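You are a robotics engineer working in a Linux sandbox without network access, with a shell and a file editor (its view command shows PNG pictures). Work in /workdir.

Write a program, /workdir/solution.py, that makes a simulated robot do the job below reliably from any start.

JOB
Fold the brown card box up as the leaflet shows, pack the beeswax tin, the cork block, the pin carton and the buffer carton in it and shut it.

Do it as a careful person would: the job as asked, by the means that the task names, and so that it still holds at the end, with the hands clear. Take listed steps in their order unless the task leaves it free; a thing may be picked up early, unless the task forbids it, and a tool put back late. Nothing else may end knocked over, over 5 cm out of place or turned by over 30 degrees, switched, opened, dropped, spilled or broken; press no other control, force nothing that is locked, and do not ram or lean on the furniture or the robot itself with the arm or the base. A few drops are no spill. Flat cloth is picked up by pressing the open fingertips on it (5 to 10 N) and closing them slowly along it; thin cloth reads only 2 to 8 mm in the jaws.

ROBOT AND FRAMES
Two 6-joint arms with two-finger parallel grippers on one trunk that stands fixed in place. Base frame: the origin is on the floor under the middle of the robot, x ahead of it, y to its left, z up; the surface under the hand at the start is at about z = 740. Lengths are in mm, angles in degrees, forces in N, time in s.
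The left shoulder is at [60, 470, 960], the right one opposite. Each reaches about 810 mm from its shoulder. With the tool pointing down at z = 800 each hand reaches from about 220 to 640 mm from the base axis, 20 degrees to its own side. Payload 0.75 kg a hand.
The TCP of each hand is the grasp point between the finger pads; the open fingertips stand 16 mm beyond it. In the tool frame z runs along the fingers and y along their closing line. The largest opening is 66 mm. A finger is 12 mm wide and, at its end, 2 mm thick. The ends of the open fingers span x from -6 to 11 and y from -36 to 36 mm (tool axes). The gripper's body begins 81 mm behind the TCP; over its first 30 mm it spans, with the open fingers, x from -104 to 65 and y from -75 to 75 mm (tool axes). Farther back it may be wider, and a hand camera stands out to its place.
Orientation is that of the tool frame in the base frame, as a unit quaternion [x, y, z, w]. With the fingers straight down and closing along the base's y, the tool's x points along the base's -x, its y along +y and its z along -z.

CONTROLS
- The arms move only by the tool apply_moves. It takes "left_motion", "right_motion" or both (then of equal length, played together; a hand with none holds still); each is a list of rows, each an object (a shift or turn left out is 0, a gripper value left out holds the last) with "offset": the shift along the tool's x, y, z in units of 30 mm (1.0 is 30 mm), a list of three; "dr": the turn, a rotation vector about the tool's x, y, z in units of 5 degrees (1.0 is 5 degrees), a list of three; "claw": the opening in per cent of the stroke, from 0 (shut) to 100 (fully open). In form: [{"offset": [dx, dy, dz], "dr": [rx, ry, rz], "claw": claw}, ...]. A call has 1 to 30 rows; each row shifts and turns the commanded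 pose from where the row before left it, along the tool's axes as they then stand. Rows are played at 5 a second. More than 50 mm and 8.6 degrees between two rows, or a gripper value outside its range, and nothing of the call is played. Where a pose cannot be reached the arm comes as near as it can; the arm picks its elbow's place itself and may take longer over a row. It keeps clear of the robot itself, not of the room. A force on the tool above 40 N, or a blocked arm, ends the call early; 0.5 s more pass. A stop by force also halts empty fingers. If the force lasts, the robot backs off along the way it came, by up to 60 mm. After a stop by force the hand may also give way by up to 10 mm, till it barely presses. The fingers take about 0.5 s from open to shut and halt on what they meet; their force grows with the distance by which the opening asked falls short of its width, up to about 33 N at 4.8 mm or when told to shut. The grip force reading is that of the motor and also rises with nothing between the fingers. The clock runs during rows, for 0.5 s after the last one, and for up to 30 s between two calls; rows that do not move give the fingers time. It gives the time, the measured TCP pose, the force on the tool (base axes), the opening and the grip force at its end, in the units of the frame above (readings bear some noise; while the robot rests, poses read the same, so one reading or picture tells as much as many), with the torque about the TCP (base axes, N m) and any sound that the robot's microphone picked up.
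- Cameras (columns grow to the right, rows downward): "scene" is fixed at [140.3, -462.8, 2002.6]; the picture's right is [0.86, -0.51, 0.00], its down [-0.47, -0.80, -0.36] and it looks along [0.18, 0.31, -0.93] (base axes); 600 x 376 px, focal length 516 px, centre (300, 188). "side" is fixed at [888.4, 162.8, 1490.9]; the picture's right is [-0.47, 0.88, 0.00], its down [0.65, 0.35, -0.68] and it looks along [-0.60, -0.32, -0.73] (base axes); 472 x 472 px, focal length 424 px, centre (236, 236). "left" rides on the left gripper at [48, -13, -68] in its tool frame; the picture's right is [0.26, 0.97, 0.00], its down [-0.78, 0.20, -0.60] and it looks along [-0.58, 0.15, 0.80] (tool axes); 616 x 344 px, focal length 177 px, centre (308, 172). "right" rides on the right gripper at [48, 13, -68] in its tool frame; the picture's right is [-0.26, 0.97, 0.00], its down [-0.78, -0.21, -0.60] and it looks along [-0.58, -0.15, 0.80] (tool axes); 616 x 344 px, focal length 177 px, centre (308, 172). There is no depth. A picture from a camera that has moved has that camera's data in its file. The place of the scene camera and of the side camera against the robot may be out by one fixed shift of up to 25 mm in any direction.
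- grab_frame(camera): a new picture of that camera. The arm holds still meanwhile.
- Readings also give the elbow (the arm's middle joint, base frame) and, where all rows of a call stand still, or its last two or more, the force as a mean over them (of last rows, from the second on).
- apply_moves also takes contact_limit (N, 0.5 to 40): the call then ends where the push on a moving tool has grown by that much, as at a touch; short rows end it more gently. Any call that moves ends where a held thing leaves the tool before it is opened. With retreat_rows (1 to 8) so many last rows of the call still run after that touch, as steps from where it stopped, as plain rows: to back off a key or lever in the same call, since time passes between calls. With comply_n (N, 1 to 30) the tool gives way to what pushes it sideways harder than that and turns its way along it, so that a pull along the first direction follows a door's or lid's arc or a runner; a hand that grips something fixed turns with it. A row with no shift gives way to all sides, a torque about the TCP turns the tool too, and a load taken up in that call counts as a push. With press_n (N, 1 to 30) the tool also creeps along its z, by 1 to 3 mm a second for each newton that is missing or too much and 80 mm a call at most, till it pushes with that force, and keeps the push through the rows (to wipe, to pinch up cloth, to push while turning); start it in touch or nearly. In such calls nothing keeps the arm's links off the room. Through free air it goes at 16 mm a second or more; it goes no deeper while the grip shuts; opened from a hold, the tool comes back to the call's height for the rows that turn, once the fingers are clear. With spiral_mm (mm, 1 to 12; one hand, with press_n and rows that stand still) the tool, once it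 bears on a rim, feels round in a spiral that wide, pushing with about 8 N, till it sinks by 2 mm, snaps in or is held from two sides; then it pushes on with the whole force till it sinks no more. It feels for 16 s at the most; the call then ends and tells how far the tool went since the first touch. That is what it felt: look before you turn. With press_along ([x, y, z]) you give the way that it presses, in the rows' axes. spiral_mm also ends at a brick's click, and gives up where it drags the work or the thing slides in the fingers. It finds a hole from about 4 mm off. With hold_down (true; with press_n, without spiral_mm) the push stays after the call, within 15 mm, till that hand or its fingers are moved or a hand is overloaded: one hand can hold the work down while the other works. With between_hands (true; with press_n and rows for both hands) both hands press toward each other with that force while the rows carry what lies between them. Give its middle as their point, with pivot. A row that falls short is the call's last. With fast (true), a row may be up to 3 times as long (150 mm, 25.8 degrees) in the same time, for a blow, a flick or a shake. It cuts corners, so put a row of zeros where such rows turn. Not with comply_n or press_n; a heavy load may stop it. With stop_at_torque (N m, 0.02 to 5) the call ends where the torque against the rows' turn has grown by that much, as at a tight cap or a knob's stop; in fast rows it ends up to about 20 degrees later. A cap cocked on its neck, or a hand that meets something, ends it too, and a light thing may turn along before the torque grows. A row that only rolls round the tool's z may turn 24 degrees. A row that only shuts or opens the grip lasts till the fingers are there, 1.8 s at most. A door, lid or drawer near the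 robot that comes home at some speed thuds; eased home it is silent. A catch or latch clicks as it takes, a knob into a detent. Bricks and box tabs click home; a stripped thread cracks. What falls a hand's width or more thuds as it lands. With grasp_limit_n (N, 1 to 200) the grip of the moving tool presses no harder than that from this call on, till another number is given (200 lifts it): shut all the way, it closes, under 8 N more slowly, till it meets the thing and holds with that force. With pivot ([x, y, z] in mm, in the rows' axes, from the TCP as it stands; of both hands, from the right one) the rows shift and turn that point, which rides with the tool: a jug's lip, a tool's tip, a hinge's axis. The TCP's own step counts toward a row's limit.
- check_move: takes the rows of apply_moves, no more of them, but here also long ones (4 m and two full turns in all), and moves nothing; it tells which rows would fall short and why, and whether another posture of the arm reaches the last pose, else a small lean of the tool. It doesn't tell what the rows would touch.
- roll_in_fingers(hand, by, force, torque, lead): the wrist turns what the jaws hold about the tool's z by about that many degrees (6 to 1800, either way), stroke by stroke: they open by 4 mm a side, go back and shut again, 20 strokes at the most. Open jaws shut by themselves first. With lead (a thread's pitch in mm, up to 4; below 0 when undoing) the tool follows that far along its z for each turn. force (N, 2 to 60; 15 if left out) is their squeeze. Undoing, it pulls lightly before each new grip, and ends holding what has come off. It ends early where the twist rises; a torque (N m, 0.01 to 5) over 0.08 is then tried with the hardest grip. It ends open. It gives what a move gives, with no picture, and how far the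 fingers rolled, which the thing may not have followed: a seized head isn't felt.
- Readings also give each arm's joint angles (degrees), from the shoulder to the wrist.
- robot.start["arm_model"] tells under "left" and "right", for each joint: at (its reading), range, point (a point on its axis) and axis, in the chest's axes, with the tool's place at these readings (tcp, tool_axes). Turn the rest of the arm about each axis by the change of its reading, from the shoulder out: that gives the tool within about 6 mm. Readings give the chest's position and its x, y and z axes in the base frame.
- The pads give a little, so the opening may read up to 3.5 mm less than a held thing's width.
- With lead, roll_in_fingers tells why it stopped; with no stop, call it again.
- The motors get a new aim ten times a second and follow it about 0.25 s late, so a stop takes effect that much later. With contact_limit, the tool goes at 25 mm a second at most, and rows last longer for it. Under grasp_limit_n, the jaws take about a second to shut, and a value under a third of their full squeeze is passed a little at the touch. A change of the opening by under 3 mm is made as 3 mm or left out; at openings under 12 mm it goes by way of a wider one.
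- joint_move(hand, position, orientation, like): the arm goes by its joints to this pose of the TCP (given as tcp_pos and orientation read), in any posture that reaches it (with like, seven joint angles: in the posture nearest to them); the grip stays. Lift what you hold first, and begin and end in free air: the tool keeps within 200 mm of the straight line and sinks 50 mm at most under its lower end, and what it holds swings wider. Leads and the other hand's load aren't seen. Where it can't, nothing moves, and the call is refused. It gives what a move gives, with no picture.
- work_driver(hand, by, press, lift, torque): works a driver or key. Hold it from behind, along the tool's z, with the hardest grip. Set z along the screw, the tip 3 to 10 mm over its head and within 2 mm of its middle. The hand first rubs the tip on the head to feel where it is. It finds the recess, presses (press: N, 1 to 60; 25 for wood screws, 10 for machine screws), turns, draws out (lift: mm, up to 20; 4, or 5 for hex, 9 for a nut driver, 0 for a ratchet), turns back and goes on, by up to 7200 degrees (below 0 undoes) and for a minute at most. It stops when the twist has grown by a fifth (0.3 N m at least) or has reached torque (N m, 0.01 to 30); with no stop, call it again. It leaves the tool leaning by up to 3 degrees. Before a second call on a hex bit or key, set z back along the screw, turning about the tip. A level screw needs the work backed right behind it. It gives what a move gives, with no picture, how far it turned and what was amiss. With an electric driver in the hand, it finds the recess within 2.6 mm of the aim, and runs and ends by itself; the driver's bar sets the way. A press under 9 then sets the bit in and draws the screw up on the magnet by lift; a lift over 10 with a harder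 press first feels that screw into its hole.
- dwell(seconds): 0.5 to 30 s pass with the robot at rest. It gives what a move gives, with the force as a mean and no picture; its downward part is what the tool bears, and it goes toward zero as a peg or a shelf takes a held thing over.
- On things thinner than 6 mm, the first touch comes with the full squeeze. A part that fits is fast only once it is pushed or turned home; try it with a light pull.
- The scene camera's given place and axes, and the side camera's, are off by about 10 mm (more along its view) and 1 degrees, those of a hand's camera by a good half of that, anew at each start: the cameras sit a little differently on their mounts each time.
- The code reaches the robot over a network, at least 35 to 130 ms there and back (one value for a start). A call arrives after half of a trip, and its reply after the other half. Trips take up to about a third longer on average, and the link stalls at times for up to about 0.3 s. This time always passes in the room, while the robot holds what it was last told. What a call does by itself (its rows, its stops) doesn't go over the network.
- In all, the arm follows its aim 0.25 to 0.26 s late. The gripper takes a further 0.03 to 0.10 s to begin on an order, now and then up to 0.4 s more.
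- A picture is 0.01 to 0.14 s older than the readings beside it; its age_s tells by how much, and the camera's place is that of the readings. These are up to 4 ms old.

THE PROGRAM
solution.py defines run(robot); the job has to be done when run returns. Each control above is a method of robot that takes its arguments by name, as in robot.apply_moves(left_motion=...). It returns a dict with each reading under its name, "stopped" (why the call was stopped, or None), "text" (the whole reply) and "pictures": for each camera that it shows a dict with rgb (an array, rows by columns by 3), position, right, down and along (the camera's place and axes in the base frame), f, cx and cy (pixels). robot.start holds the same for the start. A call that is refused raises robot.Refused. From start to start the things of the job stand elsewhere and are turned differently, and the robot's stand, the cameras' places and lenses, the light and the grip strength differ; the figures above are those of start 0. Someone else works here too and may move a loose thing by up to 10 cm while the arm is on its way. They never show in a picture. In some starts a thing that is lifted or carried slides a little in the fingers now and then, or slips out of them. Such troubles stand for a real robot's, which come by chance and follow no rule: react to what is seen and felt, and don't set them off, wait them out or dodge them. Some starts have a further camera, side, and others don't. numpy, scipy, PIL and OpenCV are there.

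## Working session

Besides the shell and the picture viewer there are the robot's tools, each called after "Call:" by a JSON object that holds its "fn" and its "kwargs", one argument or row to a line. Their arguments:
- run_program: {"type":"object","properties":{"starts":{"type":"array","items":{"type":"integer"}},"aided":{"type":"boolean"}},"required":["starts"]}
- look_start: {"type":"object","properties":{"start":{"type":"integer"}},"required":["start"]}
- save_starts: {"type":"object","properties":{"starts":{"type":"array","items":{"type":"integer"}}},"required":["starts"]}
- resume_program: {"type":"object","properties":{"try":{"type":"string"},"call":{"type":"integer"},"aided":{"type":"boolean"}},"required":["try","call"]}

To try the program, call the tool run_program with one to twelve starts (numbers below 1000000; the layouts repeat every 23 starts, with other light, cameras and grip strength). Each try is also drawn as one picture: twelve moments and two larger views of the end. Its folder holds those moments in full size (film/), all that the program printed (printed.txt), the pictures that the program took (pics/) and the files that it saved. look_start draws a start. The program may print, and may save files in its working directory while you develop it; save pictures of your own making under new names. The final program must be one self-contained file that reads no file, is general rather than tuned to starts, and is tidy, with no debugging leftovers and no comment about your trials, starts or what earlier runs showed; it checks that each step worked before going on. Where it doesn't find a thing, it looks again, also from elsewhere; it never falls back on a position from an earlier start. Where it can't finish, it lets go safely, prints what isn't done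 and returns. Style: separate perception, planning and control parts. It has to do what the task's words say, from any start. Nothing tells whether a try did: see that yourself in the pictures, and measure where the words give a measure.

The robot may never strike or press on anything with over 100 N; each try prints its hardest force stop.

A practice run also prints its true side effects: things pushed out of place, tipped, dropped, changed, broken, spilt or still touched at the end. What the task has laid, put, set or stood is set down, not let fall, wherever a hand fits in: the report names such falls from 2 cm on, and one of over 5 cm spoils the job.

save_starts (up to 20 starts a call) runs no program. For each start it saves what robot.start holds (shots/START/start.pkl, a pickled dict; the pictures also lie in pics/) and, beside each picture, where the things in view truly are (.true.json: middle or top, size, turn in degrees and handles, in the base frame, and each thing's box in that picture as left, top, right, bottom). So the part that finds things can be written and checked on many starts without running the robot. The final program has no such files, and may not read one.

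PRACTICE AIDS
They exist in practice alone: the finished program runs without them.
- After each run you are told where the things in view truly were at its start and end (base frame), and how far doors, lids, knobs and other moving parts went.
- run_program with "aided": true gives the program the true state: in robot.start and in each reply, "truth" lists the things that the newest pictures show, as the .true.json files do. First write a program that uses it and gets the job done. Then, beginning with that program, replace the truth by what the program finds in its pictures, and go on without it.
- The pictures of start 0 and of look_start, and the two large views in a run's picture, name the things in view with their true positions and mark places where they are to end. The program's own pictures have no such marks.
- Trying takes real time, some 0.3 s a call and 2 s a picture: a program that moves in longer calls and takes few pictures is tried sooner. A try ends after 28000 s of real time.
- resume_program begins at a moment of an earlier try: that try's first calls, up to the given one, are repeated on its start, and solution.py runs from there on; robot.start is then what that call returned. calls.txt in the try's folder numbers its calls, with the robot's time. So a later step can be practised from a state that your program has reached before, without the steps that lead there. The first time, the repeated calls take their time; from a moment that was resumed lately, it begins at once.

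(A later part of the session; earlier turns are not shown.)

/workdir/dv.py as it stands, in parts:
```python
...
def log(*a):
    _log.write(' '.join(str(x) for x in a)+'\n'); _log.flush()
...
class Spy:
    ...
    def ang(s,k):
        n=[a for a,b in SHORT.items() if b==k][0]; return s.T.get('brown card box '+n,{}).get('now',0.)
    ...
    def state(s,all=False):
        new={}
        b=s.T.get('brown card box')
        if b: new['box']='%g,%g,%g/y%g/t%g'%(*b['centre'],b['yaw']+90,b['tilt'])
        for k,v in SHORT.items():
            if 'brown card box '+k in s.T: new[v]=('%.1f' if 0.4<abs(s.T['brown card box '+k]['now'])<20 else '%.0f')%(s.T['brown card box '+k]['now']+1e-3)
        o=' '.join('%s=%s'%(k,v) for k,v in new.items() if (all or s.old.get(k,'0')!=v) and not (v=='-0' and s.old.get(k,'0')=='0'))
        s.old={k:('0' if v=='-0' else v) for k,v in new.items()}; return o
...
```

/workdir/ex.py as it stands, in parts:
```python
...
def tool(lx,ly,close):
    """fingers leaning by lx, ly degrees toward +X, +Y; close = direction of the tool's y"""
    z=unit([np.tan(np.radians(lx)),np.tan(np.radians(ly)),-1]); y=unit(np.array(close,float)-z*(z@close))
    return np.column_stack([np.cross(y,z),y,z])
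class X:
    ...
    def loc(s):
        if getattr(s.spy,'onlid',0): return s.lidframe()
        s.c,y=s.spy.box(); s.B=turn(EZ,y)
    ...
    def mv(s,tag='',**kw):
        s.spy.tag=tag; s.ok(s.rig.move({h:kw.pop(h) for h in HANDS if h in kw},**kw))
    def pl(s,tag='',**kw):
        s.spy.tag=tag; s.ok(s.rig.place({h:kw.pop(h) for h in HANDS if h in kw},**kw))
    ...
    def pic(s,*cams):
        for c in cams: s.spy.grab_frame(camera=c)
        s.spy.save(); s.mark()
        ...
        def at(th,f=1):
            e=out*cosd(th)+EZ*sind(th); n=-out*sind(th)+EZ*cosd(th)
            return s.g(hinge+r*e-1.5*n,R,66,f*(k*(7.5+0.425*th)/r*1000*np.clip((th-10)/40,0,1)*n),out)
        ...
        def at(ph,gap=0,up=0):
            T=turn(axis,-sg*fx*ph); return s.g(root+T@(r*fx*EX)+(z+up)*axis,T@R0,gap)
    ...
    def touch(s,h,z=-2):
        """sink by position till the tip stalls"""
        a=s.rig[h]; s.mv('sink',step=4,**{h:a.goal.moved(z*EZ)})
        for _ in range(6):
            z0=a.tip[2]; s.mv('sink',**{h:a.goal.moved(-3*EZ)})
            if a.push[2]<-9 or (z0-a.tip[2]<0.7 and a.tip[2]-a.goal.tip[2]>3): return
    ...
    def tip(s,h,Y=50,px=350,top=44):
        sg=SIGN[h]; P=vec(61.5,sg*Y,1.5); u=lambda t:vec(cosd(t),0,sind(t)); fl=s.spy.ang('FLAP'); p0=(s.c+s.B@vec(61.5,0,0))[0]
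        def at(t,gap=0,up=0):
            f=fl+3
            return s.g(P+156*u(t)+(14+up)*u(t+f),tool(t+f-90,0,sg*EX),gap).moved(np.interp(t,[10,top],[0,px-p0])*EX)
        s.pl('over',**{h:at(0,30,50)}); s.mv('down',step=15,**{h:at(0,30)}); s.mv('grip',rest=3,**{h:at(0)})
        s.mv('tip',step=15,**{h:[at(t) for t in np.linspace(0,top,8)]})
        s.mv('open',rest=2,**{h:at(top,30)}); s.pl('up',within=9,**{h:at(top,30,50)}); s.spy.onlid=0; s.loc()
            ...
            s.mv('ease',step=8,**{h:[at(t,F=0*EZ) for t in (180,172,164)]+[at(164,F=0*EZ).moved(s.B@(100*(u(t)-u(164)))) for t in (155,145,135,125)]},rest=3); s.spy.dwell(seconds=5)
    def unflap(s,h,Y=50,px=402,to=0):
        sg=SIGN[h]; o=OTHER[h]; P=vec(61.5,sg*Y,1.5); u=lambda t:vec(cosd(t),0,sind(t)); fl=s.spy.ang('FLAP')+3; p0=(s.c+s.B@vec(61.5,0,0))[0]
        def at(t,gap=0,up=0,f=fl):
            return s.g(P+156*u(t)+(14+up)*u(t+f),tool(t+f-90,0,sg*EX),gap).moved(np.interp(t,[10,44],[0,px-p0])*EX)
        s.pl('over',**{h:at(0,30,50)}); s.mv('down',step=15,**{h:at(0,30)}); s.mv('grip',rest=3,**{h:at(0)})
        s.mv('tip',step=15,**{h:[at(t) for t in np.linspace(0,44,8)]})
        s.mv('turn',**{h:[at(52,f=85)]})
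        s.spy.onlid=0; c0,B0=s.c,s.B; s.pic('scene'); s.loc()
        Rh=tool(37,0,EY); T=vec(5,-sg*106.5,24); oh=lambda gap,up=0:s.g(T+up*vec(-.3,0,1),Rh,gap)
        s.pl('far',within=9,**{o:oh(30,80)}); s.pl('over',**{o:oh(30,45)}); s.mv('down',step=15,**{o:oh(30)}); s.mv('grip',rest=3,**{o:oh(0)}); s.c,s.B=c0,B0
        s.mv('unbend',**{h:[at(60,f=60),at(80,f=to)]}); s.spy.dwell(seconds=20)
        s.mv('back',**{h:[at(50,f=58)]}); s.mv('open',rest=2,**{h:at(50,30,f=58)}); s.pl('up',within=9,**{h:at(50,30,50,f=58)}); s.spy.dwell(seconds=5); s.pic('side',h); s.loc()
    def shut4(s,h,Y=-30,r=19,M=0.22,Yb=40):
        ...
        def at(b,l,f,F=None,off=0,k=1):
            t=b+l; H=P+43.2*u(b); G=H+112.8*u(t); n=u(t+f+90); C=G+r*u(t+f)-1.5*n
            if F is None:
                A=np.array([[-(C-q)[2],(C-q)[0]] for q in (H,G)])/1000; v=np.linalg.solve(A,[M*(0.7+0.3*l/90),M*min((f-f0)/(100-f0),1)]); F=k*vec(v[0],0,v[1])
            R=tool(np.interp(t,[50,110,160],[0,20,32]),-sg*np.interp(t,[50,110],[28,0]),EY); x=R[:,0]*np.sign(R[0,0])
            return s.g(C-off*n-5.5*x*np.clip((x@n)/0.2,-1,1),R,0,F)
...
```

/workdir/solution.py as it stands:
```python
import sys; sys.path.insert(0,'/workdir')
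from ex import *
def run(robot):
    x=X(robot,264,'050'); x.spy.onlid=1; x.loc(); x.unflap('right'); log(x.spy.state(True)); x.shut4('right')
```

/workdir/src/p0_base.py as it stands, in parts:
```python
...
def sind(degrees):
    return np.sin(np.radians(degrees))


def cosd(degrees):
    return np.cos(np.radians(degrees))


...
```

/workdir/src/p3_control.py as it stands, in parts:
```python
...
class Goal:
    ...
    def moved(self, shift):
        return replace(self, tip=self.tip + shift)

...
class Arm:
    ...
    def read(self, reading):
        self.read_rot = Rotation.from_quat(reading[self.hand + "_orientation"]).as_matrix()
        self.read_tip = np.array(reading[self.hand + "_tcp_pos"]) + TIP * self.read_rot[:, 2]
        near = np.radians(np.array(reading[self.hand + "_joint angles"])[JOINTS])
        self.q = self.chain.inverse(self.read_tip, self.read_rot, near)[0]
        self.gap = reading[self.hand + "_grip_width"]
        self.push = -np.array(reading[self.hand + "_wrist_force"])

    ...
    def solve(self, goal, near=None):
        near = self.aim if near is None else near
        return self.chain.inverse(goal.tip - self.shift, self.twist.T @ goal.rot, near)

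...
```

Call:
{"fn": "resume_program", "kwargs": {
  "try": "050_start18",
  "call": 264,
  "aided": true
}}

```text
start 18: the program crashed; ended at 840 s after 18 calls; force stops 0; side effects: care box left side is still touched; picture: runs/057_start18/film.png
truly, at the start (base frame, mm): brown card box middle [319.0, -54.0, 741.0], turned -85.0 degrees; beeswax tin middle [325.0, 183.0, 758.0], turned 134.0 degrees; brown card box inside top [321.0, -54.0, 743.0], turned -85.0 degrees; cork block middle [385.0, 240.0, 758.0], turned 142.0 degrees; pin carton middle [312.0, -390.0, 758.0], turned 54.0 degrees; buffer carton middle [384.0, -433.0, 758.0], turned 65.0 degrees; brown card box left side middle [308.0, 74.0, 741.0], turned to 0.0 degrees (shut 90.0, open 0.0); brown card box left back ear middle [391.0, 80.0, 741.0], turned to 0.0 degrees (shut 90.0, open 0.0); brown card box left front ear middle [223.0, 67.0, 741.0], turned to -0.0 degrees (shut 90.0, open 0.0); finish goods board middle [360.0, 216.0, 744.0], turned 134.0 degrees; brown card box right side middle [330.0, -182.0, 741.0], turned to 0.0 degrees (shut 90.0, open 0.0); brown card box left lid wing middle [473.0, 77.0, 741.0], turned to 0.0 degrees (shut 90.0, open 0.0); brown card box back wall middle [402.0, -47.0, 741.0], turned to -0.0 degrees (shut 90.0, open 0.0); brown card box right back ear middle [412.0, -174.0, 741.0], turned to 0.0 degrees (shut 90.0, open 0.0); brown card box right front ear middle [245.0, -188.0, 741.0], turned to -0.0 degrees (shut 90.0, open 0.0); brown card box front wall middle [236.0, -61.0, 741.0], turned to -0.0 degrees (shut 90.0, open 0.0)
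truly, at the end (base frame, mm): brown card box middle [343.0, -72.0, 743.0], turned -81.0 degrees; beeswax tin middle [325.0, 183.0, 758.0], turned 134.0 degrees; brown card box inside top [344.0, -72.0, 745.0], turned -81.0 degrees; cork block middle [385.0, 240.0, 758.0], turned 142.0 degrees; pin carton middle [312.0, -390.0, 758.0], turned 54.0 degrees; buffer carton middle [384.0, -433.0, 758.0], turned 65.0 degrees; brown card box left side middle [326.0, 34.0, 764.0], turned to 88.4 degrees (shut 90.0, open 0.0); brown card box left back ear middle [389.0, 19.0, 765.0], turned to 84.9 degrees (shut 90.0, open 0.0); brown card box lid flap middle [506.0, -45.0, 877.0], turned to 43.9 degrees (shut 90.0, open 0.0); brown card box inner wall middle [289.0, -80.0, 766.0], turned to 99.0 degrees (shut 90.0, open 0.0); brown card box wall top middle [285.0, -81.0, 786.0], turned to 79.9 degrees (shut 90.0, open 0.0); brown card box front wall middle [282.0, -81.0, 764.0], turned to 89.4 degrees (shut 90.0, open 0.0); brown card box right lid wing middle [475.0, -153.0, 831.0], turned to 92.7 degrees (shut 90.0, open 0.0); brown card box lid middle [469.0, -51.0, 818.0], turned to 0.9 degrees (shut 90.0, open 0.0); brown card box back wall middle [418.0, -60.0, 760.0], turned to 47.0 degrees (shut 90.0, open 0.0); brown card box left lid wing middle [444.0, 45.0, 829.0], turned to 99.8 degrees (shut 90.0, open 0.0)
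truly, parts that move: brown card box left side turns from 90 (shut) to 0 (open) degrees: 0 at the start, 0 to 88.5 on the way, 88.4 at the end; brown card box left back ear turns from 90 (shut) to 0 (open) degrees: 0 at the start, 0 to 88.1 on the way, 84.9 at the end; brown card box left front ear turns from 90 (shut) to 0 (open) degrees: -0 at the start, -0 to -0 on the way, -0 at the end; brown card box right side turns from 90 (shut) to 0 (open) degrees: 0 at the start, 0 to 88.5 on the way, 88.5 at the end; brown card box left lid wing turns from 90 (shut) to 0 (open) degrees: 0 at the start, 0 to 99.8 on the way, 99.8 at the end; brown card box back wall turns from 90 (shut) to 0 (open) degrees: -0 at the start, -0 to 75 on the way, 47 at the end; brown card box right back ear turns from 90 (shut) to 0 (open) degrees: 0 at the start, 0 to 88.1 on the way, 88.1 at the end; brown card box right front ear turns from 90 (shut) to 0 (open) degrees: -0 at the start, -0 to -0 on the way, -0 at the end
Traceback (most recent call last):
  File "solution.py", line 4, in run
    x=X(robot,264,'050'); x.spy.onlid=1; x.loc(); x.unflap('right'); log(x.spy.state(True)); x.shut4('right')
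                                                                                             ~~~~~~~^^^^^^^^^
  File "/workdir/ex.py", line 377, in shut4
    s.pl('over',**{h:[at(b0,0,f0,0*EZ,10).moved(50*EZ),at(b0,0,f0,0*EZ,10)]})
    ~~~~^^^^^^^^^^^^^^^^^^^^^^^^^^^^^^^^^^^^^^^^^^^^^^^^^^^^^^^^^^^^^^^^^^^^^
  File "/workdir/ex.py", line 27, in pl
    s.spy.tag=tag; s.ok(s.rig.place({h:kw.pop(h) for h in HANDS if h in kw},**kw))
                        ~~~~~~~~~~~^^^^^^^^^^^^^^^^^^^^^^^^^^^^^^^^^^^^^^^^^^^^^^
  File "/workdir/src/p3_control.py", line 242, in place
    done = self.move(paths, **options)
  File "/workdir/src/p3_control.py", line 204, in move
    left = self.play(stages, step, swing, rest, options)
  File "/workdir/src/p3_control.py", line 219, in play
    added = self.add_rows(rows, {h: starts[h].toward(ends[h], k / count) for h in ends})
  File "/workdir/src/p3_control.py", line 232, in add_rows
    ends = {hand: self[hand].command_for(goal) for hand, goal in goals.items()}
                  ~~~~~~~~~~~~~~~~~~~~~~^^^^^^
  File "/workdir/src/p3_control.py", line 120, in command_for
    raise Failed(f"the {self.hand} hand cannot reach {np.round(goal.tip)}")
p0_base.Failed: the right hand cannot reach [509. -44. 924.]
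```

```bash
cd /workdir; ./L | grep -v '^#[0-9]*   |  $' | tail -n +11 | cut -c1-190
```

```text
#275 unbend R(96,-48,169) e(3.4,-5.2,-0.1) P(5,5,2) w2  | box=341,-73,744/y8/t2 LBE=88 BW=75 LID=2.4 FLAP=0 
#276   | LS=88 LID=2.7 FLAP=-0.5 
#277 back R(158,-48,136) e(1.2,-2.3,1.5) P(-6,-3,1) w2  | box=342,-72,743/y9/t1 LBE=85 BW=48 LID=1.9 FLAP=56 
#278 open R(155,-47,135) e(-0.3,-0.6,1.0) P(-5,-4,-0) w30  | box=343,-72,743/y9/t1 BW=47 LID=0.8 FLAP=44 
#279 up R(142,-47,183) e(1.4,-1.5,1.5) P(-1,-0,3) w30  | LID=0.9 
#281  pic side |  
#282  pic right |  
box=343,-72,743/y9/t1 LS=88 RS=89 LFE=90 RFE=90 LBE=85 RBE=88 FW=89 WT=80 IW=99 BW=47 LID=0.9 FLAP=44 LW=100 RW=93
```

```bash
cd /workdir; python3 - <<'E'
s=open('/workdir/ex.py').read()
s=s.replace("px=402,to=0","px=402,to=17")
s=s.replace("[at(b0,0,f0,0*EZ,10).moved(50*EZ),at(b0,0,f0,0*EZ,10)]","[at(b0,0,f0,0*EZ,10).moved(vec(-8,sg*30,40)),at(b0,0,f0,0*EZ,10)]").replace("[50,110],[28,0]","[50,110],[35,0]")
open('/workdir/ex.py','w').write(s)
E
```

```text
(no output)
```

Call:
{"fn": "resume_program", "kwargs": {
  "try": "050_start18",
  "call": 264,
  "aided": true
}}

```text
start 18: the program crashed; ended at 867 s after 39 calls; force stops 0; side effects: care box back is still touched; picture: runs/058_start18/film.png
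truly, at the start (base frame, mm): brown card box middle [319.0, -54.0, 741.0], turned -85.0 degrees; beeswax tin middle [325.0, 183.0, 758.0], turned 134.0 degrees; brown card box inside top [321.0, -54.0, 743.0], turned -85.0 degrees; cork block middle [385.0, 240.0, 758.0], turned 142.0 degrees; pin carton middle [312.0, -390.0, 758.0], turned 54.0 degrees; buffer carton middle [384.0, -433.0, 758.0], turned 65.0 degrees; brown card box left side middle [308.0, 74.0, 741.0], turned to 0.0 degrees (shut 90.0, open 0.0); brown card box left back ear middle [391.0, 80.0, 741.0], turned to 0.0 degrees (shut 90.0, open 0.0); brown card box left front ear middle [223.0, 67.0, 741.0], turned to -0.0 degrees (shut 90.0, open 0.0); finish goods board middle [360.0, 216.0, 744.0], turned 134.0 degrees; brown card box right side middle [330.0, -182.0, 741.0], turned to 0.0 degrees (shut 90.0, open 0.0); brown card box left lid wing middle [473.0, 77.0, 741.0], turned to 0.0 degrees (shut 90.0, open 0.0); brown card box back wall middle [402.0, -47.0, 741.0], turned to -0.0 degrees (shut 90.0, open 0.0); brown card box right back ear middle [412.0, -174.0, 741.0], turned to 0.0 degrees (shut 90.0, open 0.0); brown card box right front ear middle [245.0, -188.0, 741.0], turned to -0.0 degrees (shut 90.0, open 0.0); brown card box front wall middle [236.0, -61.0, 741.0], turned to -0.0 degrees (shut 90.0, open 0.0)
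truly, at the end (base frame, mm): brown card box middle [295.0, -142.0, 753.0], turned -69.0 degrees; beeswax tin middle [325.0, 183.0, 758.0], turned 134.0 degrees; brown card box inside top [297.0, -141.0, 754.0], turned -69.0 degrees; cork block middle [385.0, 240.0, 758.0], turned 142.0 degrees; pin carton middle [312.0, -390.0, 758.0], turned 54.0 degrees; buffer carton middle [384.0, -433.0, 758.0], turned 65.0 degrees; brown card box left back ear middle [325.0, -42.0, 763.0], turned to 83.4 degrees (shut 90.0, open 0.0); brown card box left lid wing middle [394.0, 3.0, 801.0], turned to 99.8 degrees (shut 90.0, open 0.0); brown card box left side middle [260.0, -41.0, 774.0], turned to 88.5 degrees (shut 90.0, open 0.0); brown card box back wall middle [369.0, -114.0, 751.0], turned to 37.7 degrees (shut 90.0, open 0.0); brown card box lid middle [434.0, -89.0, 786.0], turned to 0.1 degrees (shut 90.0, open 0.0); brown card box wall top middle [249.0, -160.0, 807.0], turned to 79.9 degrees (shut 90.0, open 0.0); brown card box inner wall middle [249.0, -160.0, 786.0], turned to 99.0 degrees (shut 90.0, open 0.0); brown card box front wall middle [242.0, -162.0, 786.0], turned to 89.4 degrees (shut 90.0, open 0.0); brown card box lid flap middle [482.0, -70.0, 829.0], turned to 61.6 degrees (shut 90.0, open 0.0); brown card box right back ear middle [382.0, -197.0, 764.0], turned to 88.5 degrees (shut 90.0, open 0.0)
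truly, parts that move: brown card box left side turns from 90 (shut) to 0 (open) degrees: 0 at the start, 0 to 88.5 on the way, 88.5 at the end; brown card box left back ear turns from 90 (shut) to 0 (open) degrees: 0 at the start, 0 to 90.1 on the way, 83.4 at the end; brown card box left front ear turns from 90 (shut) to 0 (open) degrees: -0 at the start, -0 to -0 on the way, -0 at the end; brown card box right side turns from 90 (shut) to 0 (open) degrees: 0 at the start, 0 to 88.5 on the way, 88.5 at the end; brown card box left lid wing turns from 90 (shut) to 0 (open) degrees: 0 at the start, 0 to 100.7 on the way, 99.8 at the end; brown card box back wall turns from 90 (shut) to 0 (open) degrees: -0 at the start, -0 to 90.6 on the way, 37.7 at the end; brown card box right back ear turns from 90 (shut) to 0 (open) degrees: 0 at the start, 0 to 88.8 on the way, 88.5 at the end; brown card box right front ear turns from 90 (shut) to 0 (open) degrees: -0 at the start, -0 to -0 on the way, -0 at the end
Traceback (most recent call last):
  File "solution.py", line 4, in run
    x=X(robot,264,'050'); x.spy.onlid=1; x.loc(); x.unflap('right'); log(x.spy.state(True)); x.shut4('right')
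                                                                                             ~~~~~~~^^^^^^^^^
  File "/workdir/ex.py", line 392, in shut4
    s.mv('in%d'%b[0],step=6,**{h:[g[0] for g in G],o:[g[1] for g in G]})
    ~~~~^^^^^^^^^^^^^^^^^^^^^^^^^^^^^^^^^^^^^^^^^^^^^^^^^^^^^^^^^^^^^^^^
  File "/workdir/ex.py", line 25, in mv
    s.spy.tag=tag; s.ok(s.rig.move({h:kw.pop(h) for h in HANDS if h in kw},**kw))
                   ~~~~^^^^^^^^^^^^^^^^^^^^^^^^^^^^^^^^^^^^^^^^^^^^^^^^^^^^^^^^^^
  File "/workdir/ex.py", line 29, in ok
    if not v: s.pic('scene','left','right'); raise Failed('stopped')
                                             ^^^^^^^^^^^^^^^^^^^^^^^
p0_base.Failed: stopped
```

```bash
cd /workdir; ./L | grep -v '^#[0-9]*   |  $' | tail -n +15 | cut -c1-190
```

```text
#279 up R(141,-47,183) e(1.2,-1.5,1.3) P(-0,-1,2) w30  | box=344,-72,744/y9/t1 
#280   | LID=0.8 
#281  pic side |  
#282  pic right |  
box=344,-72,744/y9/t1 LS=88 RS=89 LFE=90 RFE=90 LBE=85 RBE=88 FW=89 WT=80 IW=99 BW=47 LID=0.8 FLAP=58 LW=100 RW=93
#283 over R(174,30,134) e(-6.2,-0.2,-3.0) P(7,3,0)   |  
#284  R(179,32,136) e(-1.3,1.8,-0.9) P(8,4,0)   |  
#285 raise R(83,34,173) e(1.9,3.6,3.8) P(-6,-4,-1)   | box=344,-72,743/y9/t1 LBE=88 BW=75 LID=4.3 FLAP=63 
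#286 raise R(11,33,155) e(0.3,2.9,-0.4) P(-1,1,-2)   | box=343,-72,742/y9/t1 LBE=90 BW=91 LID=13.3 FLAP=82 
#287  pic side | LID=13.1 FLAP=83 
#288 open L(8,106,22) e(1.5,-3.5,-2.0) P(1,-2,-1) w24  | box=341,-73,741/y9/t0 LID=11.2 FLAP=85 
#289 leave L(-22,216,84) e(1.4,-3.6,0.1) P(0,3,2) w24  |  
#290 lid R(-30,30,95) e(7.7,-0.9,-0.4) P(0,-1,-2)   | box=330,-75,741/y9/t0 LBE=85 RBE=89 BW=45 LID=0 
#291 round L(111,70,92) e(-3.7,2.7,2.2) P(3,-4,-0)   | box=326,-96,741/y6/t0 FLAP=62 LW=101 
#292 down L(113,74,21) e(3.8,-0.7,1.0) P(-1,-0,-1)   | box=320,-105,755/y6/t13 LBE=84 BW=40 LW=100 
#293  L(112,76,18) e(1.8,0.4,-2.5) P(-1,1,-1)   | box=319,-106,755/y6/t13 BW=39 
#294  L(113,75,16) e(0.3,0.5,-3.5) P(-1,2,-1)   | box=318,-107,756/y7/t14 
#295  pic side |  
#296 stop L(110,74,24) e(0.8,-1.9,4.3) P(-3,6,2)   | box=313,-113,747/y9/t5 
#297 in60 L(106,72,20) e(-28.3,-3.9,0.4) P(-1,3,0)  R(20,76,84) e(12.7,-5.6,-0.9) P(1,-0,-1)   | box=301,-131,750/y16/t8 
#298 in65 L(104,71,18) e(-45.5,-1.2,-2.0) P(-2,0,-1)  R(42,75,73) e(18.0,-13.3,-0.3) P(-1,-1,-2)   | box=295,-142,749/y21/t7 LS=89 
#299 in69 L(104,75,10) e(-46.6,3.5,-9.8) P(-2,-4,-1)  R(45,74,65) e(18.6,-13.7,1.1) P(3,-2,-3)   | box=294,-142,752/y21/t9 LBE=83 BW=38 
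#300 in72 L(104,76,9) e(-46.0,3.9,-10.6) P(-0,2,0)  R(44,74,63) e(18.7,-13.8,5.7) P(0,1,1)   | box=295,-142,753/y21/t11 stopped in row 2 (left hand): the arm was blocked (hand on the other a
#301  pic scene |  
#302  pic left |  
#303  pic right |  
```

```bash
cd /workdir; for r in 045 046 047 048 049; do echo == $r; tail -n +4 runs/${r}*/solution.py | cut -c1-200; ./L $r | grep -E 'raise|vee|lid|leave' | cut -c1-150; done
```

```text
== 045
    x=X(robot,253,'044'); x.spy.onlid=1; x.loc()
    x.tip('right'); x.pic('scene'); x.shut('right'); x.pic('scene','side','right')
#269 raise R(85.0,-45.0,142.5) e(5.9,-4.9,-0.3) P(-10,-4,2)   | box=295,-69,742/y3/t0 LBE=88 BW=78 LID=4.3 LW=79 
#270 vee R(80.8,-41.3,142.2) e(8.7,-9.4,-1.1) P(-10,-2,-1) w23  | box=282,-73,741/y-2/t0 LID=7.5 FLAP=106 LW=67 
#272 leave L(9,93,105) e(0.1,0.4,-3.0) P(-1,3,2)   | box=238,-63,742/y0/t1 BW=69 LID=3.2 LW=68 
#273 leave L(0,188,160) e(0.5,-0.6,0.1) P(-0,3,1)   |  
#274 lid60 R(77.8,-44.9,132.2) e(-4.2,0.7,0.3) P(-3,-4,-3) w23  | box=239,-64,741/y-1/t0 BW=79 LID=6.6 FLAP=143 
#275 lid40 R(52.5,-50.2,109.2) e(-3.2,-1.7,-0.9) P(-2,-5,-1) w23  | box=238,-66,742/y0/t0 BW=90 LID=8.6 FLAP=144 
#276 lid25 R(48.7,-51.4,91.6) e(6.0,-1.2,3.1) P(-3,3,-6) w24  | box=237,-66,741/y0/t0 BW=91 LID=13.4 
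#277 lid15 R(49.1,-52.5,78.1) e(12.3,-1.5,5.8) P(-4,3,-10) w24  | FW=90 LID=19.1 FLAP=164 
#278 lid8 R(52.0,-51.7,72.4) e(17.5,-0.1,11.9) P(-5,3,-18) w25  | LID=17.2 FLAP=165 
#279 lid0 R(57.0,-51.1,61.4) e(23.9,0.8,14.7) P(-7,3,-21) w24  | LID=12.9 FLAP=167 
== 046
    x=X(robot,260,'045'); x.shut2('right'); x.pic('scene','side','right')
#271 raise R(111,41,139) e(-7.9,5.1,0.2) P(-4,-4,2)   | box=265,-84,741/y16/t0 BW=47 LID=0.8 FLAP=101 
#272 lid70 R(74,45,131) e(-9.4,4.0,-2.0) P(-4,-3,1)   |  
#273 lid48 R(47,46,113) e(-6.4,1.2,-2.0) P(-4,-3,1)   |  
#275 leave L(42,142,102) e(-1.4,-2.8,4.9) P(-1,2,2) w36  |  
#276 lid35 R(33,46,97) e(-5.9,-0.2,-2.5) P(-0,-1,-2)   |  
#277 lid25 R(25,46,83) e(-5.9,-0.9,-2.8) P(-1,0,-2)   |  
#278 lid15 R(20,48,67) e(-5.2,-0.1,-3.5) P(-0,-1,-2)   |  
#279 lid8 R(18,47,56) e(-4.6,-0.8,-3.2) P(-0,-1,-2)   |  
#280 lid0 R(17,47,43) e(-4.3,-1.2,-3.0) P(-1,-1,-2)   |  
== 047
    x=X(robot,260,'045'); x.shut3('right'); x.pic('scene','side','right')
#269 raise R(111,-10,147) e(2.3,-1.4,2.1) P(-5,-3,-4)   | box=301,-66,741/y9/t0 LBE=88 BW=74 LID=4.3 
#272 leave L(0,207,102) e(0.6,2.4,1.2) P(-2,3,-0) w30  |  
#273 lid95 R(117,-8,140) e(-5.3,1.7,-6.4) P(-3,-5,1)   |  
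#274 lid110 R(88,-9,135) e(-4.4,2.1,-5.5) P(-2,-4,2)   |  
#275 lid130 R(56,-11,115) e(-2.3,1.0,-4.9) P(-2,-3,1)   |  
#276 lid145 R(38,-10,98) e(-2.5,2.4,-4.2) P(2,2,-0)   |  
#277 lid155 R(30,-10,83) e(-3.1,2.3,-4.4) P(2,3,-1)   |  
#278 lid165 R(25,-11,68) e(-2.5,1.8,-3.4) P(2,2,-0)   |  
#279 lid172 R(23,-13,55) e(-1.8,0.5,-4.3) P(-1,0,-2)   |  
#280 lid180 R(23,-12,42) e(-0.9,1.0,-4.2) P(-1,-0,-2)   |  
== 048
    x=X(robot,253,'044'); x.spy.onlid=1; x.loc()
    x.tip('right',px=378); x.pic('scene'); x.shut3('right',Y=35); x.pic('scene','side','right')
#268 raise R(107,-32,146) e(-3.1,0.1,1.0) P(-4,-4,-4)   | box=332,-67,741/y7/t0 LBE=88 BW=76 LID=4.7 
#269 raise R(36,-33,139) e(-4.2,0.7,-0.3) P(-2,-2,-4)   | LS=88 LBE=90 BW=91 LID=22 
#272 leave L(-28,218,72) e(-0.1,1.2,-1.7) P(-0,3,2) w24  | box=331,-67,741/y7/t0 RBE=90 
#273 lid130 R(21,-31,118) e(-4.8,-1.3,-2.6) P(-2,-3,1)   | box=318,-71,741/y3/t0 LID=35 
#274 lid145 R(35,-30,99) e(-4.1,-2.3,-3.3) P(2,4,-2)   | box=290,-72,741/y-3/t0 LID=34 
#275 lid155 R(48,-28,84) e(-2.6,-2.2,-3.1) P(0,2,-0)   | box=272,-71,741/y-7/t0 BW=90 LID=31 FLAP=100 
#276 lid165 R(66,-33,67) e(-2.1,-2.3,-3.8) P(2,4,-1)   | box=249,-66,741/y-6/t0 LBE=89 RBE=89 BW=86 LID=25 
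#277 lid172 R(69,-39,57) e(-1.0,-3.4,-2.7) P(-1,-0,-4)   | box=243,-65,741/y-3/t0 BW=87 LID=26 FLAP=102 
#278 lid180 R(73,-37,53) e(4.0,-0.6,6.6) P(-2,3,-17)   | box=243,-64,741/y-3/t0 BW=81 LID=34 FLAP=113 
== 049
    x=X(robot,260,'048'); x.shut3('right',Y=45); x.pic('scene','side','right')
#268 raise R(108,-42,149) e(-4.0,0.5,-2.7) P(-4,-3,-2)   | box=332,-68,741/y7/t0 LBE=88 BW=76 LID=4.6 
#269 raise R(41,-43,147) e(-1.1,-0.0,-1.2) P(-3,-2,-3)   | LBE=90 BW=91 LID=18.1 
#272 leave L(-28,217,72) e(0.2,0.3,-1.5) P(1,3,2) w24  | RBE=90 LID=18.3 
#273 lid130 R(3,-44,124) e(-4.9,0.2,-5.7) P(1,1,-5)   | box=335,-67,741/y8/t0 RBE=89 LID=43 
#274 lid145 R(-5,-45,117) e(6.7,1.2,12.8) P(-4,1,-10)   | box=334,-66,742/y8/t1 LS=88 RBE=90 LID=47 LW=81 
#275 lid155 R(-3,-44,114) e(16.5,2.1,25.2) P(-3,4,-26)   | box=333,-66,741/y8/t0 LID=46 LW=80 
#276 lid165 R(51,-36,68) e(-2.4,-1.1,-4.0) P(1,3,-1)   | box=265,-75,741/y-6/t0 BW=90 LID=38 FLAP=100 
#277 lid172 R(66,-35,58) e(1.1,-1.9,-2.7) P(1,4,-3)   | box=253,-73,741/y-8/t0 LBE=89 RBE=89 BW=85 LID=34 FLAP=103 
#278 lid180 R(72,-33,55) e(6.9,0.2,7.5) P(-2,3,-18)   | box=252,-73,741/y-8/t0 BW=79 LID=42 FLAP=110 
```

```bash
cd /workdir; cat >> ex.py <<'E'
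    def shut5(s,h,Y=10,r=15,Ml=0.17,Mf=0.15,extra=4):
        sg=SIGN[h]; o=OTHER[h]; s.loc(); P=vec(61.5,Y,1.5); u=lambda t:vec(cosd(t),0,sind(t)); b0=s.spy.ang('BW'); f0=s.spy.ang('FLAP'); s.spy.finger={}
        def at(b,l,f,F=None,off=0):
            t=b+l; H=P+43.2*u(b); G=H+112.8*u(t); n=u(t+f+90); C=G+r*u(t+f)-1.5*n
            if F is None:
                A=np.array([[-(C-q)[2],(C-q)[0]] for q in (H,G)])/1000; v=np.linalg.solve(A,[Ml*(0.7+0.3*l/90),Mf*min((f-f0)/(100-f0),1)]); F=vec(v[0],0,v[1])+extra*np.clip((f-92)/12,0,1)*EX
            R=tool(np.interp(t,[50,105,145],[-10,0,22]),-sg*np.interp(t,[50,105],[35,10]),sg*EX); y=R[:,1]*sg
            return s.g(C-off*n-2*y*np.clip((y@n)/0.2,-1,1),R,0,F)
        g=at(b0,0,f0,0*EZ,9)
        s.pl('over',**{h:[g.moved(-45*g.rot[:,2]),g]})
        s.mv('raise',step=12,**{h:[at(b,0.12*(b-b0),f0+0.12*(b-b0),np.interp(b,[b0,78],[0,1.5])*u(b+100)) for b in np.linspace(b0,78,6)]})
        s.mv('raise',step=12,**{h:[at(90,8,f0+9,2.5*u(-130)),at(90,16,f0+14,3*u(-95))]})
        s.pic('side')
        g=s.rig[o].goal; s.mv('open',rest=2,**{o:replace(g,gap=24)}); g=s.rig[o].goal
        s.pl('leave',within=9,**{o:[g.moved(s.B@vec(-28,0,36)),g.moved(s.B@vec(-30,-sg*110,60))]})
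        Rb=tool(-22,40*sg,EY); bk=lambda dx,F=(0,0,0):s.g(vec(63+6+dx,Y,30),Rb,0,F)
        s.pl('round',within=9,**{o:[s.g((90,-sg*210,90),Rb),bk(20).moved(s.B@vec(0,-sg*140,25)),bk(20)]}); s.mv('stop',step=4,**{o:bk(1)}); s.pic('side')
        def both(l,f):
            g=at(90,l,f); fx=max((s.B.T@g.force)[0],0); return g,bk(0,(-fx,0,0))
        pts=[(16,f0+14),(35,76),(50,80),(60,92),(66,104),(71,107),(76,104),(81,99)]
        for a,b in zip(pts,pts[1:]):
            G=[both(*(np.array(a)+(np.array(b)-np.array(a))*t)) for t in (.33,.66,1)]
            s.mv('in%d'%b[0],step=8,**{h:[g[0] for g in G],o:[g[1] for g in G]})
        s.pic('side'); g=replace(s.rig[h].goal,force=np.zeros(3))
        s.mv('ease',step=6,**{h:[g,g.moved(s.B@vec(-14,0,6))],o:bk(0)}); s.pic('side')
        top=lambda z,F=0:s.g((-35,Y,z),tool(15,0,sg*EX),0,(0,0,-F))
        s.pl('top',within=9,**{h:[g.moved(s.B@vec(-20,0,40)),top(85)]})
        s.mv('press',step=5,**{h:[top(65),top(55,4),top(47,8)]},rest=2); s.pic('side')
        s.mv('up',**{h:[top(50),top(110)]}); s.mv('up',**{o:[bk(15),bk(15).moved(s.B@vec(0,-sg*60,60))]}); s.spy.dwell(seconds=30); s.pic('side')
E
cat > solution.py <<'E'
import sys; sys.path.insert(0,'/workdir')
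from ex import *
def run(robot):
    x=X(robot,282,'058'); log(x.spy.state(True)); x.shut5('right')
E
```

```text
(no output)
```

Call:
{"fn": "resume_program", "kwargs": {
  "try": "058_start18",
  "call": 282,
  "aided": true
}}

```text
start 18: the program ran to its end; ended at 906 s after 28 calls; force stops 0; side effects: care box front is still touched; care box lid is still touched; picture: runs/059_start18/film.png
truly, at the start (base frame, mm): brown card box middle [319.0, -54.0, 741.0], turned -85.0 degrees; beeswax tin middle [325.0, 183.0, 758.0], turned 134.0 degrees; brown card box inside top [321.0, -54.0, 743.0], turned -85.0 degrees; cork block middle [385.0, 240.0, 758.0], turned 142.0 degrees; pin carton middle [312.0, -390.0, 758.0], turned 54.0 degrees; buffer carton middle [384.0, -433.0, 758.0], turned 65.0 degrees; brown card box left side middle [308.0, 74.0, 741.0], turned to 0.0 degrees (shut 90.0, open 0.0); brown card box left back ear middle [391.0, 80.0, 741.0], turned to 0.0 degrees (shut 90.0, open 0.0); brown card box left front ear middle [223.0, 67.0, 741.0], turned to -0.0 degrees (shut 90.0, open 0.0); finish goods board middle [360.0, 216.0, 744.0], turned 134.0 degrees; brown card box right side middle [330.0, -182.0, 741.0], turned to 0.0 degrees (shut 90.0, open 0.0); brown card box left lid wing middle [473.0, 77.0, 741.0], turned to 0.0 degrees (shut 90.0, open 0.0); brown card box back wall middle [402.0, -47.0, 741.0], turned to -0.0 degrees (shut 90.0, open 0.0); brown card box right back ear middle [412.0, -174.0, 741.0], turned to 0.0 degrees (shut 90.0, open 0.0); brown card box right front ear middle [245.0, -188.0, 741.0], turned to -0.0 degrees (shut 90.0, open 0.0); brown card box front wall middle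 [236.0, -61.0, 741.0], turned to -0.0 degrees (shut 90.0, open 0.0)
truly, at the end (base frame, mm): brown card box middle [238.0, -89.0, 741.0], turned -90.0 degrees; beeswax tin middle [325.0, 183.0, 758.0], turned 134.0 degrees; cork block middle [385.0, 240.0, 758.0], turned 142.0 degrees; pin carton middle [312.0, -390.0, 758.0], turned 54.0 degrees; buffer carton middle [384.0, -433.0, 758.0], turned 65.0 degrees; brown card box lid middle [299.0, -89.0, 834.0], turned to 42.9 degrees (shut 90.0, open 0.0); brown card box lid flap middle [264.0, -89.0, 891.0], turned to 62.1 degrees (shut 90.0, open 0.0); brown card box left lid wing middle [284.0, 10.0, 832.0], turned to 99.5 degrees (shut 90.0, open 0.0); brown card box back wall middle [308.0, -89.0, 761.0], turned to 65.4 degrees (shut 90.0, open 0.0); brown card box left back ear middle [297.0, -6.0, 764.0], turned to 87.2 degrees (shut 90.0, open 0.0); brown card box right lid wing middle [283.0, -190.0, 832.0], turned to 92.8 degrees (shut 90.0, open 0.0); brown card box wall top middle [179.0, -89.0, 785.0], turned to 80.1 degrees (shut 90.0, open 0.0); brown card box left side middle [238.0, 18.0, 763.0], turned to 88.5 degrees (shut 90.0, open 0.0); brown card box inner wall middle [183.0, -89.0, 765.0], turned to 98.8 degrees (shut 90.0, open 0.0); brown card box right side middle [238.0, -196.0, 763.0], turned to 89.4 degrees (shut 90.0, open 0.0); finish goods board middle [360.0, 216.0, 744.0], turned 134.0 degrees
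truly, parts that move: brown card box left side turns from 90 (shut) to 0 (open) degrees: 0 at the start, 0 to 88.5 on the way, 88.5 at the end; brown card box left back ear turns from 90 (shut) to 0 (open) degrees: 0 at the start, 0 to 90.5 on the way, 87.2 at the end; brown card box left front ear turns from 90 (shut) to 0 (open) degrees: -0 at the start, -0 to -0 on the way, -0 at the end; brown card box right side turns from 90 (shut) to 0 (open) degrees: 0 at the start, 0 to 89.4 on the way, 89.4 at the end; brown card box left lid wing turns from 90 (shut) to 0 (open) degrees: 0 at the start, 0 to 99.8 on the way, 99.5 at the end; brown card box back wall turns from 90 (shut) to 0 (open) degrees: -0 at the start, -0 to 90.7 on the way, 65.4 at the end; brown card box right back ear turns from 90 (shut) to 0 (open) degrees: 0 at the start, 0 to 91.2 on the way, 88 at the end; brown card box right front ear turns from 90 (shut) to 0 (open) degrees: -0 at the start, -0 to -0 on the way, -0 at the end
```

```bash
cd /workdir; ./L | grep -v '^#[0-9]*   |  $' | cut -c1-190
```

```text
box=344,-72,744/y9/t1 LS=88 RS=89 LFE=90 RFE=90 LBE=85 RBE=88 FW=89 WT=80 IW=99 BW=47 LID=0.8 FLAP=58 LW=100 RW=93
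#283 over R(175,12,146) e(-1.3,1.7,14.3) P(2,0,-1)   |  
#284  R(177,11,131) e(-0.2,1.1,-1.0) P(-3,-1,1)   |  
#285 raise R(80,11,159) e(0.7,-1.1,-6.7) P(-7,-3,-1)   | box=342,-73,742/y8/t1 LBE=89 BW=80 LID=4.7 FLAP=60 
#286 raise R(15,11,149) e(-2.5,0.3,-6.5) P(-5,-6,-3)   | LBE=90 BW=91 LID=23 
#287  pic side | RBE=90 
#288 open L(9,106,22) e(2.0,-4.2,-2.0) P(-1,1,-0) w24  | box=338,-74,741/y8/t0 LID=22 
#289 leave L(-23,216,83) e(1.6,-3.4,-0.9) P(1,3,3) w24  |  
#290 round L(92,12,35) e(-3.1,-2.1,4.7) P(4,-3,-1)   | box=338,-75,741/y8/t0 
#291 stop L(79,12,33) e(2.1,-0.8,3.4) P(-4,5,3)   | box=337,-75,741/y8/t0 
#292  pic side |  
#293 in35 L(64,13,33) e(-8.6,-2.4,2.7) P(-4,3,2)  R(-17,11,127) e(-1.4,-2.9,-6.0) P(-2,-5,-2)   | box=341,-77,741/y8/t0 LID=44 
#294 in50 L(64,14,34) e(-8.6,-1.5,3.7) P(-3,-1,2)  R(-38,11,103) e(-2.1,-2.6,-5.0) P(3,-3,-3)   | LID=60 
#295 in60 L(64,4,34) e(-30.3,-4.2,4.5) P(-0,-1,1)  R(-13,8,79) e(7.9,-12.9,-9.3) P(-0,-1,-4)   | box=322,-84,742/y15/t0 LS=89 LID=66 FLAP=59 
#296 in66 L(70,1,35) e(-78.8,-10.9,4.7) P(-1,2,-0)  R(55,-0,69) e(22.3,-26.7,-6.7) P(0,0,-2)   | box=271,-104,741/y16/t0 LBE=89 RBE=89 BW=82 LID=49 
#297 in71 L(70,2,34) e(-80.3,-9.3,3.5) P(0,-1,-1)  R(58,-1,61) e(24.3,-27.5,-4.5) P(2,1,-3)   | box=269,-104,741/y16/t0 LID=52 FLAP=65 
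#298 in76 L(71,3,33) e(-79.2,-8.9,3.4) P(-2,1,-0)  R(58,1,56) e(26.4,-25.7,0.0) P(1,1,-8)   | BW=80 LID=58 FLAP=64 
#299 in81 L(78,2,35) e(-72.4,-9.8,4.8) P(1,-4,0)  R(60,1,55) e(30.7,-25.4,8.6) P(3,5,-22)   | LBE=88 RBE=88 BW=77 LID=63 RW=92 
#300  pic side | box=269,-103,741/y16/t0 
#301 ease L(166,11,36) e(6.5,0.1,6.1) P(-1,1,2)  R(39,8,55) e(15.7,-13.0,2.3) P(-8,0,-4)   | box=258,-98,741/y13/t0 LBE=91 RBE=91 FW=90 BW=91 LID=67 FLAP=71 
#302  pic side |  
#303 top R(70,18,77) e(-0.1,-5.7,-8.3) P(1,4,-0)   | box=238,-91,741/y0/t0 LBE=88 RBE=89 BW=72 LID=46 FLAP=62 
#304  R(71,20,82) e(1.2,-3.0,-3.4) P(1,3,-0)   | box=238,-91,742/y0/t0 BW=71 LID=45 
#305 press R(68,23,52) e(-1.5,0.2,5.5) P(4,6,-28)   | box=238,-90,741/y0/t0 LBE=87 RBE=88 BW=68 LID=62 FLAP=69 RW=93 
#306  pic side |  
#307 up R(68,23,109) e(-2.1,1.3,-1.2) P(-1,0,2)   | box=238,-89,741/y0/t0 LID=43 FLAP=62 
#308 up L(179,99,95) e(1.3,-0.1,4.9) P(-4,3,1)   | BW=67 
#309   | BW=65 
#310  pic side | FW=89 
```

```bash
cd /workdir; cat >> ex.py <<'E'
    def shut6(s,h,Y=60,Yw=55,dx=0):
        sg=SIGN[h]; o=OTHER[h]; s.loc(); P=vec(61.5,sg*Y,1.5); u=lambda t:vec(cosd(t),0,sind(t)); b0=s.spy.ang('BW'); b=s.rig[o]
        def at(t,out=0,F=None,add=0):
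            H=P+43.2*u(min(t,90))+114*u(t); l=np.interp(t,[50,65,80,100,162,168,176],[18,33,48,54,54,45,30]); R=tool(l,-sg*np.interp(t,[110,135],[0,15]),EY)
            if F is None: F=(add+np.interp(t,[b0,55,78,120,150],[0,1,4,4,2.5]))*u(np.interp(t,[55,78,115,160],[-150,-116,-98,-95]))
            k=np.clip((t-158)/6,0,1); p=H+(1-k)*(20*R[:,2]-11.3*R[:,0])+k*(-20*u(t)+1.5*u(t-90)-5.5*R[:,0])
            return s.g(p+out*EX,R,0,F)
        s.pl('down',within=6,**{h:[at(b0,24).moved(60*EZ),at(b0,16)]})
        s.mv('raise',step=12,**{h:[at(t) for t in np.linspace(b0,80,8)]}); s.mv('raise',step=12,**{h:[at(t) for t in np.linspace(80,112,8)]})
        g=b.goal; s.mv('open',rest=2,**{o:replace(g,gap=24)}); g=b.goal
        s.pl('leave',within=9,**{o:[g.moved(s.B@vec(-28,0,36)),g.moved(s.B@vec(-60,-sg*20,60))]})
        s.mv('lid125',step=8,**{h:[at(t) for t in np.linspace(112,125,4)]}); s.loc()
        def w(l,up=0,F=0,Fx=0,X=-58.5+dx):
            R=tool(l,sg*10,EY); return s.g(vec(X,-sg*Yw,47.5+up)-5.5*R[:,0],R,0,(Fx,0,-F))
        s.pl('wall',within=2,**{o:[w(35,30),w(35,7)]}); s.pic('side',o)
        s.touch(o,-7); dz=b.tip[2]-w(35).tip[2]; log('dz',dz); s.mv('press',**{o:w(35,dz,12)})
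        s.mv('lid142',step=8,**{h:[at(t) for t in np.linspace(125,142,4)]}); s.pic('side')
        s.mv('bend',swing=3,**{h:[at(140),at(138)],o:[w(26,dz,12,1),w(18,dz,12,3)]})
        s.mv('lid150',step=6,**{h:[at(t,add=1.5) for t in (142,146,150)],o:[w(17,dz,12,3)]}); s.pic('side')
        for c in (156,162,166,170):
            s.mv('lid%d'%c,step=5,**{h:[at(c,add=2)],o:[w(20,dz,10,3)]})
        s.pic('side')
        s.mv('ease',**{o:[w(24,dz,0),w(28,dz+4,X=-72),w(28,dz+40,X=-85)]}); s.pic('side')
        s.mv('lid180',step=5,**{h:[at(174,add=2),at(180,F=-8*EZ)]},rest=2); s.pic('side')
        s.mv('up',**{h:[at(180,F=0*EZ),at(180,F=0*EZ).moved(70*EZ)]}); s.spy.dwell(seconds=30); s.pic('side')
E
cat > solution.py <<'E'
import sys; sys.path.insert(0,'/workdir')
from ex import *
def run(robot):
    x=X(robot,282,'058'); log(x.spy.state(True)); x.shut6('right')
E
```

```text
(no output)
```

Call:
{"fn": "resume_program", "kwargs": {
  "try": "058_start18",
  "call": 282,
  "aided": true
}}

```text
start 18: the program ran to its end; ended at 905 s after 29 calls; force stops 0; side effects: care box flap is still touched; picture: runs/060_start18/film.png
truly, at the start (base frame, mm): brown card box middle [319.0, -54.0, 741.0], turned -85.0 degrees; beeswax tin middle [325.0, 183.0, 758.0], turned 134.0 degrees; brown card box inside top [321.0, -54.0, 743.0], turned -85.0 degrees; cork block middle [385.0, 240.0, 758.0], turned 142.0 degrees; pin carton middle [312.0, -390.0, 758.0], turned 54.0 degrees; buffer carton middle [384.0, -433.0, 758.0], turned 65.0 degrees; brown card box left side middle [308.0, 74.0, 741.0], turned to 0.0 degrees (shut 90.0, open 0.0); brown card box left back ear middle [391.0, 80.0, 741.0], turned to 0.0 degrees (shut 90.0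, open 0.0); brown card box left front ear middle [223.0, 67.0, 741.0], turned to -0.0 degrees (shut 90.0, open 0.0); finish goods board middle [360.0, 216.0, 744.0], turned 134.0 degrees; brown card box right side middle [330.0, -182.0, 741.0], turned to 0.0 degrees (shut 90.0, open 0.0); brown card box left lid wing middle [473.0, 77.0, 741.0], turned to 0.0 degrees (shut 90.0, open 0.0); brown card box back wall middle [402.0, -47.0, 741.0], turned to -0.0 degrees (shut 90.0, open 0.0); brown card box right back ear middle [412.0, -174.0, 741.0], turned to 0.0 degrees (shut 90.0, open 0.0); brown card box right front ear middle [245.0, -188.0, 741.0], turned to -0.0 degrees (shut 90.0, open 0.0); brown card box front wall middle [236.0, -61.0, 741.0], turned to -0.0 degrees (shut 90.0, open 0.0)
truly, at the end (base frame, mm): brown card box middle [344.0, -83.0, 741.0], turned -100.0 degrees; beeswax tin middle [325.0, 183.0, 758.0], turned 134.0 degrees; brown card box inside top [346.0, -83.0, 743.0], turned -100.0 degrees; cork block middle [385.0, 240.0, 758.0], turned 142.0 degrees; pin carton middle [312.0, -390.0, 758.0], turned 54.0 degrees; buffer carton middle [384.0, -433.0, 758.0], turned 65.0 degrees; brown card box lid flap middle [317.0, -78.0, 861.0], turned to 42.9 degrees (shut 90.0, open 0.0); brown card box right lid wing middle [344.0, -186.0, 812.0], turned to 92.5 degrees (shut 90.0, open 0.0); brown card box lid middle [375.0, -88.0, 822.0], turned to 61.1 degrees (shut 90.0, open 0.0); brown card box wall top middle [286.0, -72.0, 785.0], turned to 80.0 degrees (shut 90.0, open 0.0); brown card box front wall middle [283.0, -72.0, 763.0], turned to 89.4 degrees (shut 90.0, open 0.0); brown card box inner wall middle [290.0, -73.0, 765.0],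 turned to 98.9 degrees (shut 90.0, open 0.0); brown card box right side middle [325.0, -188.0, 763.0], turned to 88.8 degrees (shut 90.0, open 0.0); brown card box right back ear middle [388.0, -174.0, 763.0], turned to 88.3 degrees (shut 90.0, open 0.0); brown card box back wall middle [410.0, -94.0, 762.0], turned to 75.5 degrees (shut 90.0, open 0.0); brown card box left lid wing middle [380.0, 12.0, 813.0], turned to 99.6 degrees (shut 90.0, open 0.0)
truly, parts that move: brown card box left side turns from 90 (shut) to 0 (open) degrees: 0 at the start, 0 to 88.5 on the way, 88.5 at the end; brown card box left back ear turns from 90 (shut) to 0 (open) degrees: 0 at the start, 0 to 90.1 on the way, 90 at the end; brown card box left front ear turns from 90 (shut) to 0 (open) degrees: -0 at the start, -0 to -0 on the way, -0 at the end; brown card box right side turns from 90 (shut) to 0 (open) degrees: 0 at the start, 0 to 88.8 on the way, 88.8 at the end; brown card box left lid wing turns from 90 (shut) to 0 (open) degrees: 0 at the start, 0 to 99.8 on the way, 99.6 at the end; brown card box back wall turns from 90 (shut) to 0 (open) degrees: -0 at the start, -0 to 90.6 on the way, 75.5 at the end; brown card box right back ear turns from 90 (shut) to 0 (open) degrees: 0 at the start, 0 to 90.1 on the way, 88.3 at the end; brown card box right front ear turns from 90 (shut) to 0 (open) degrees: -0 at the start, -0 to -0 on the way, -0 at the end
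```

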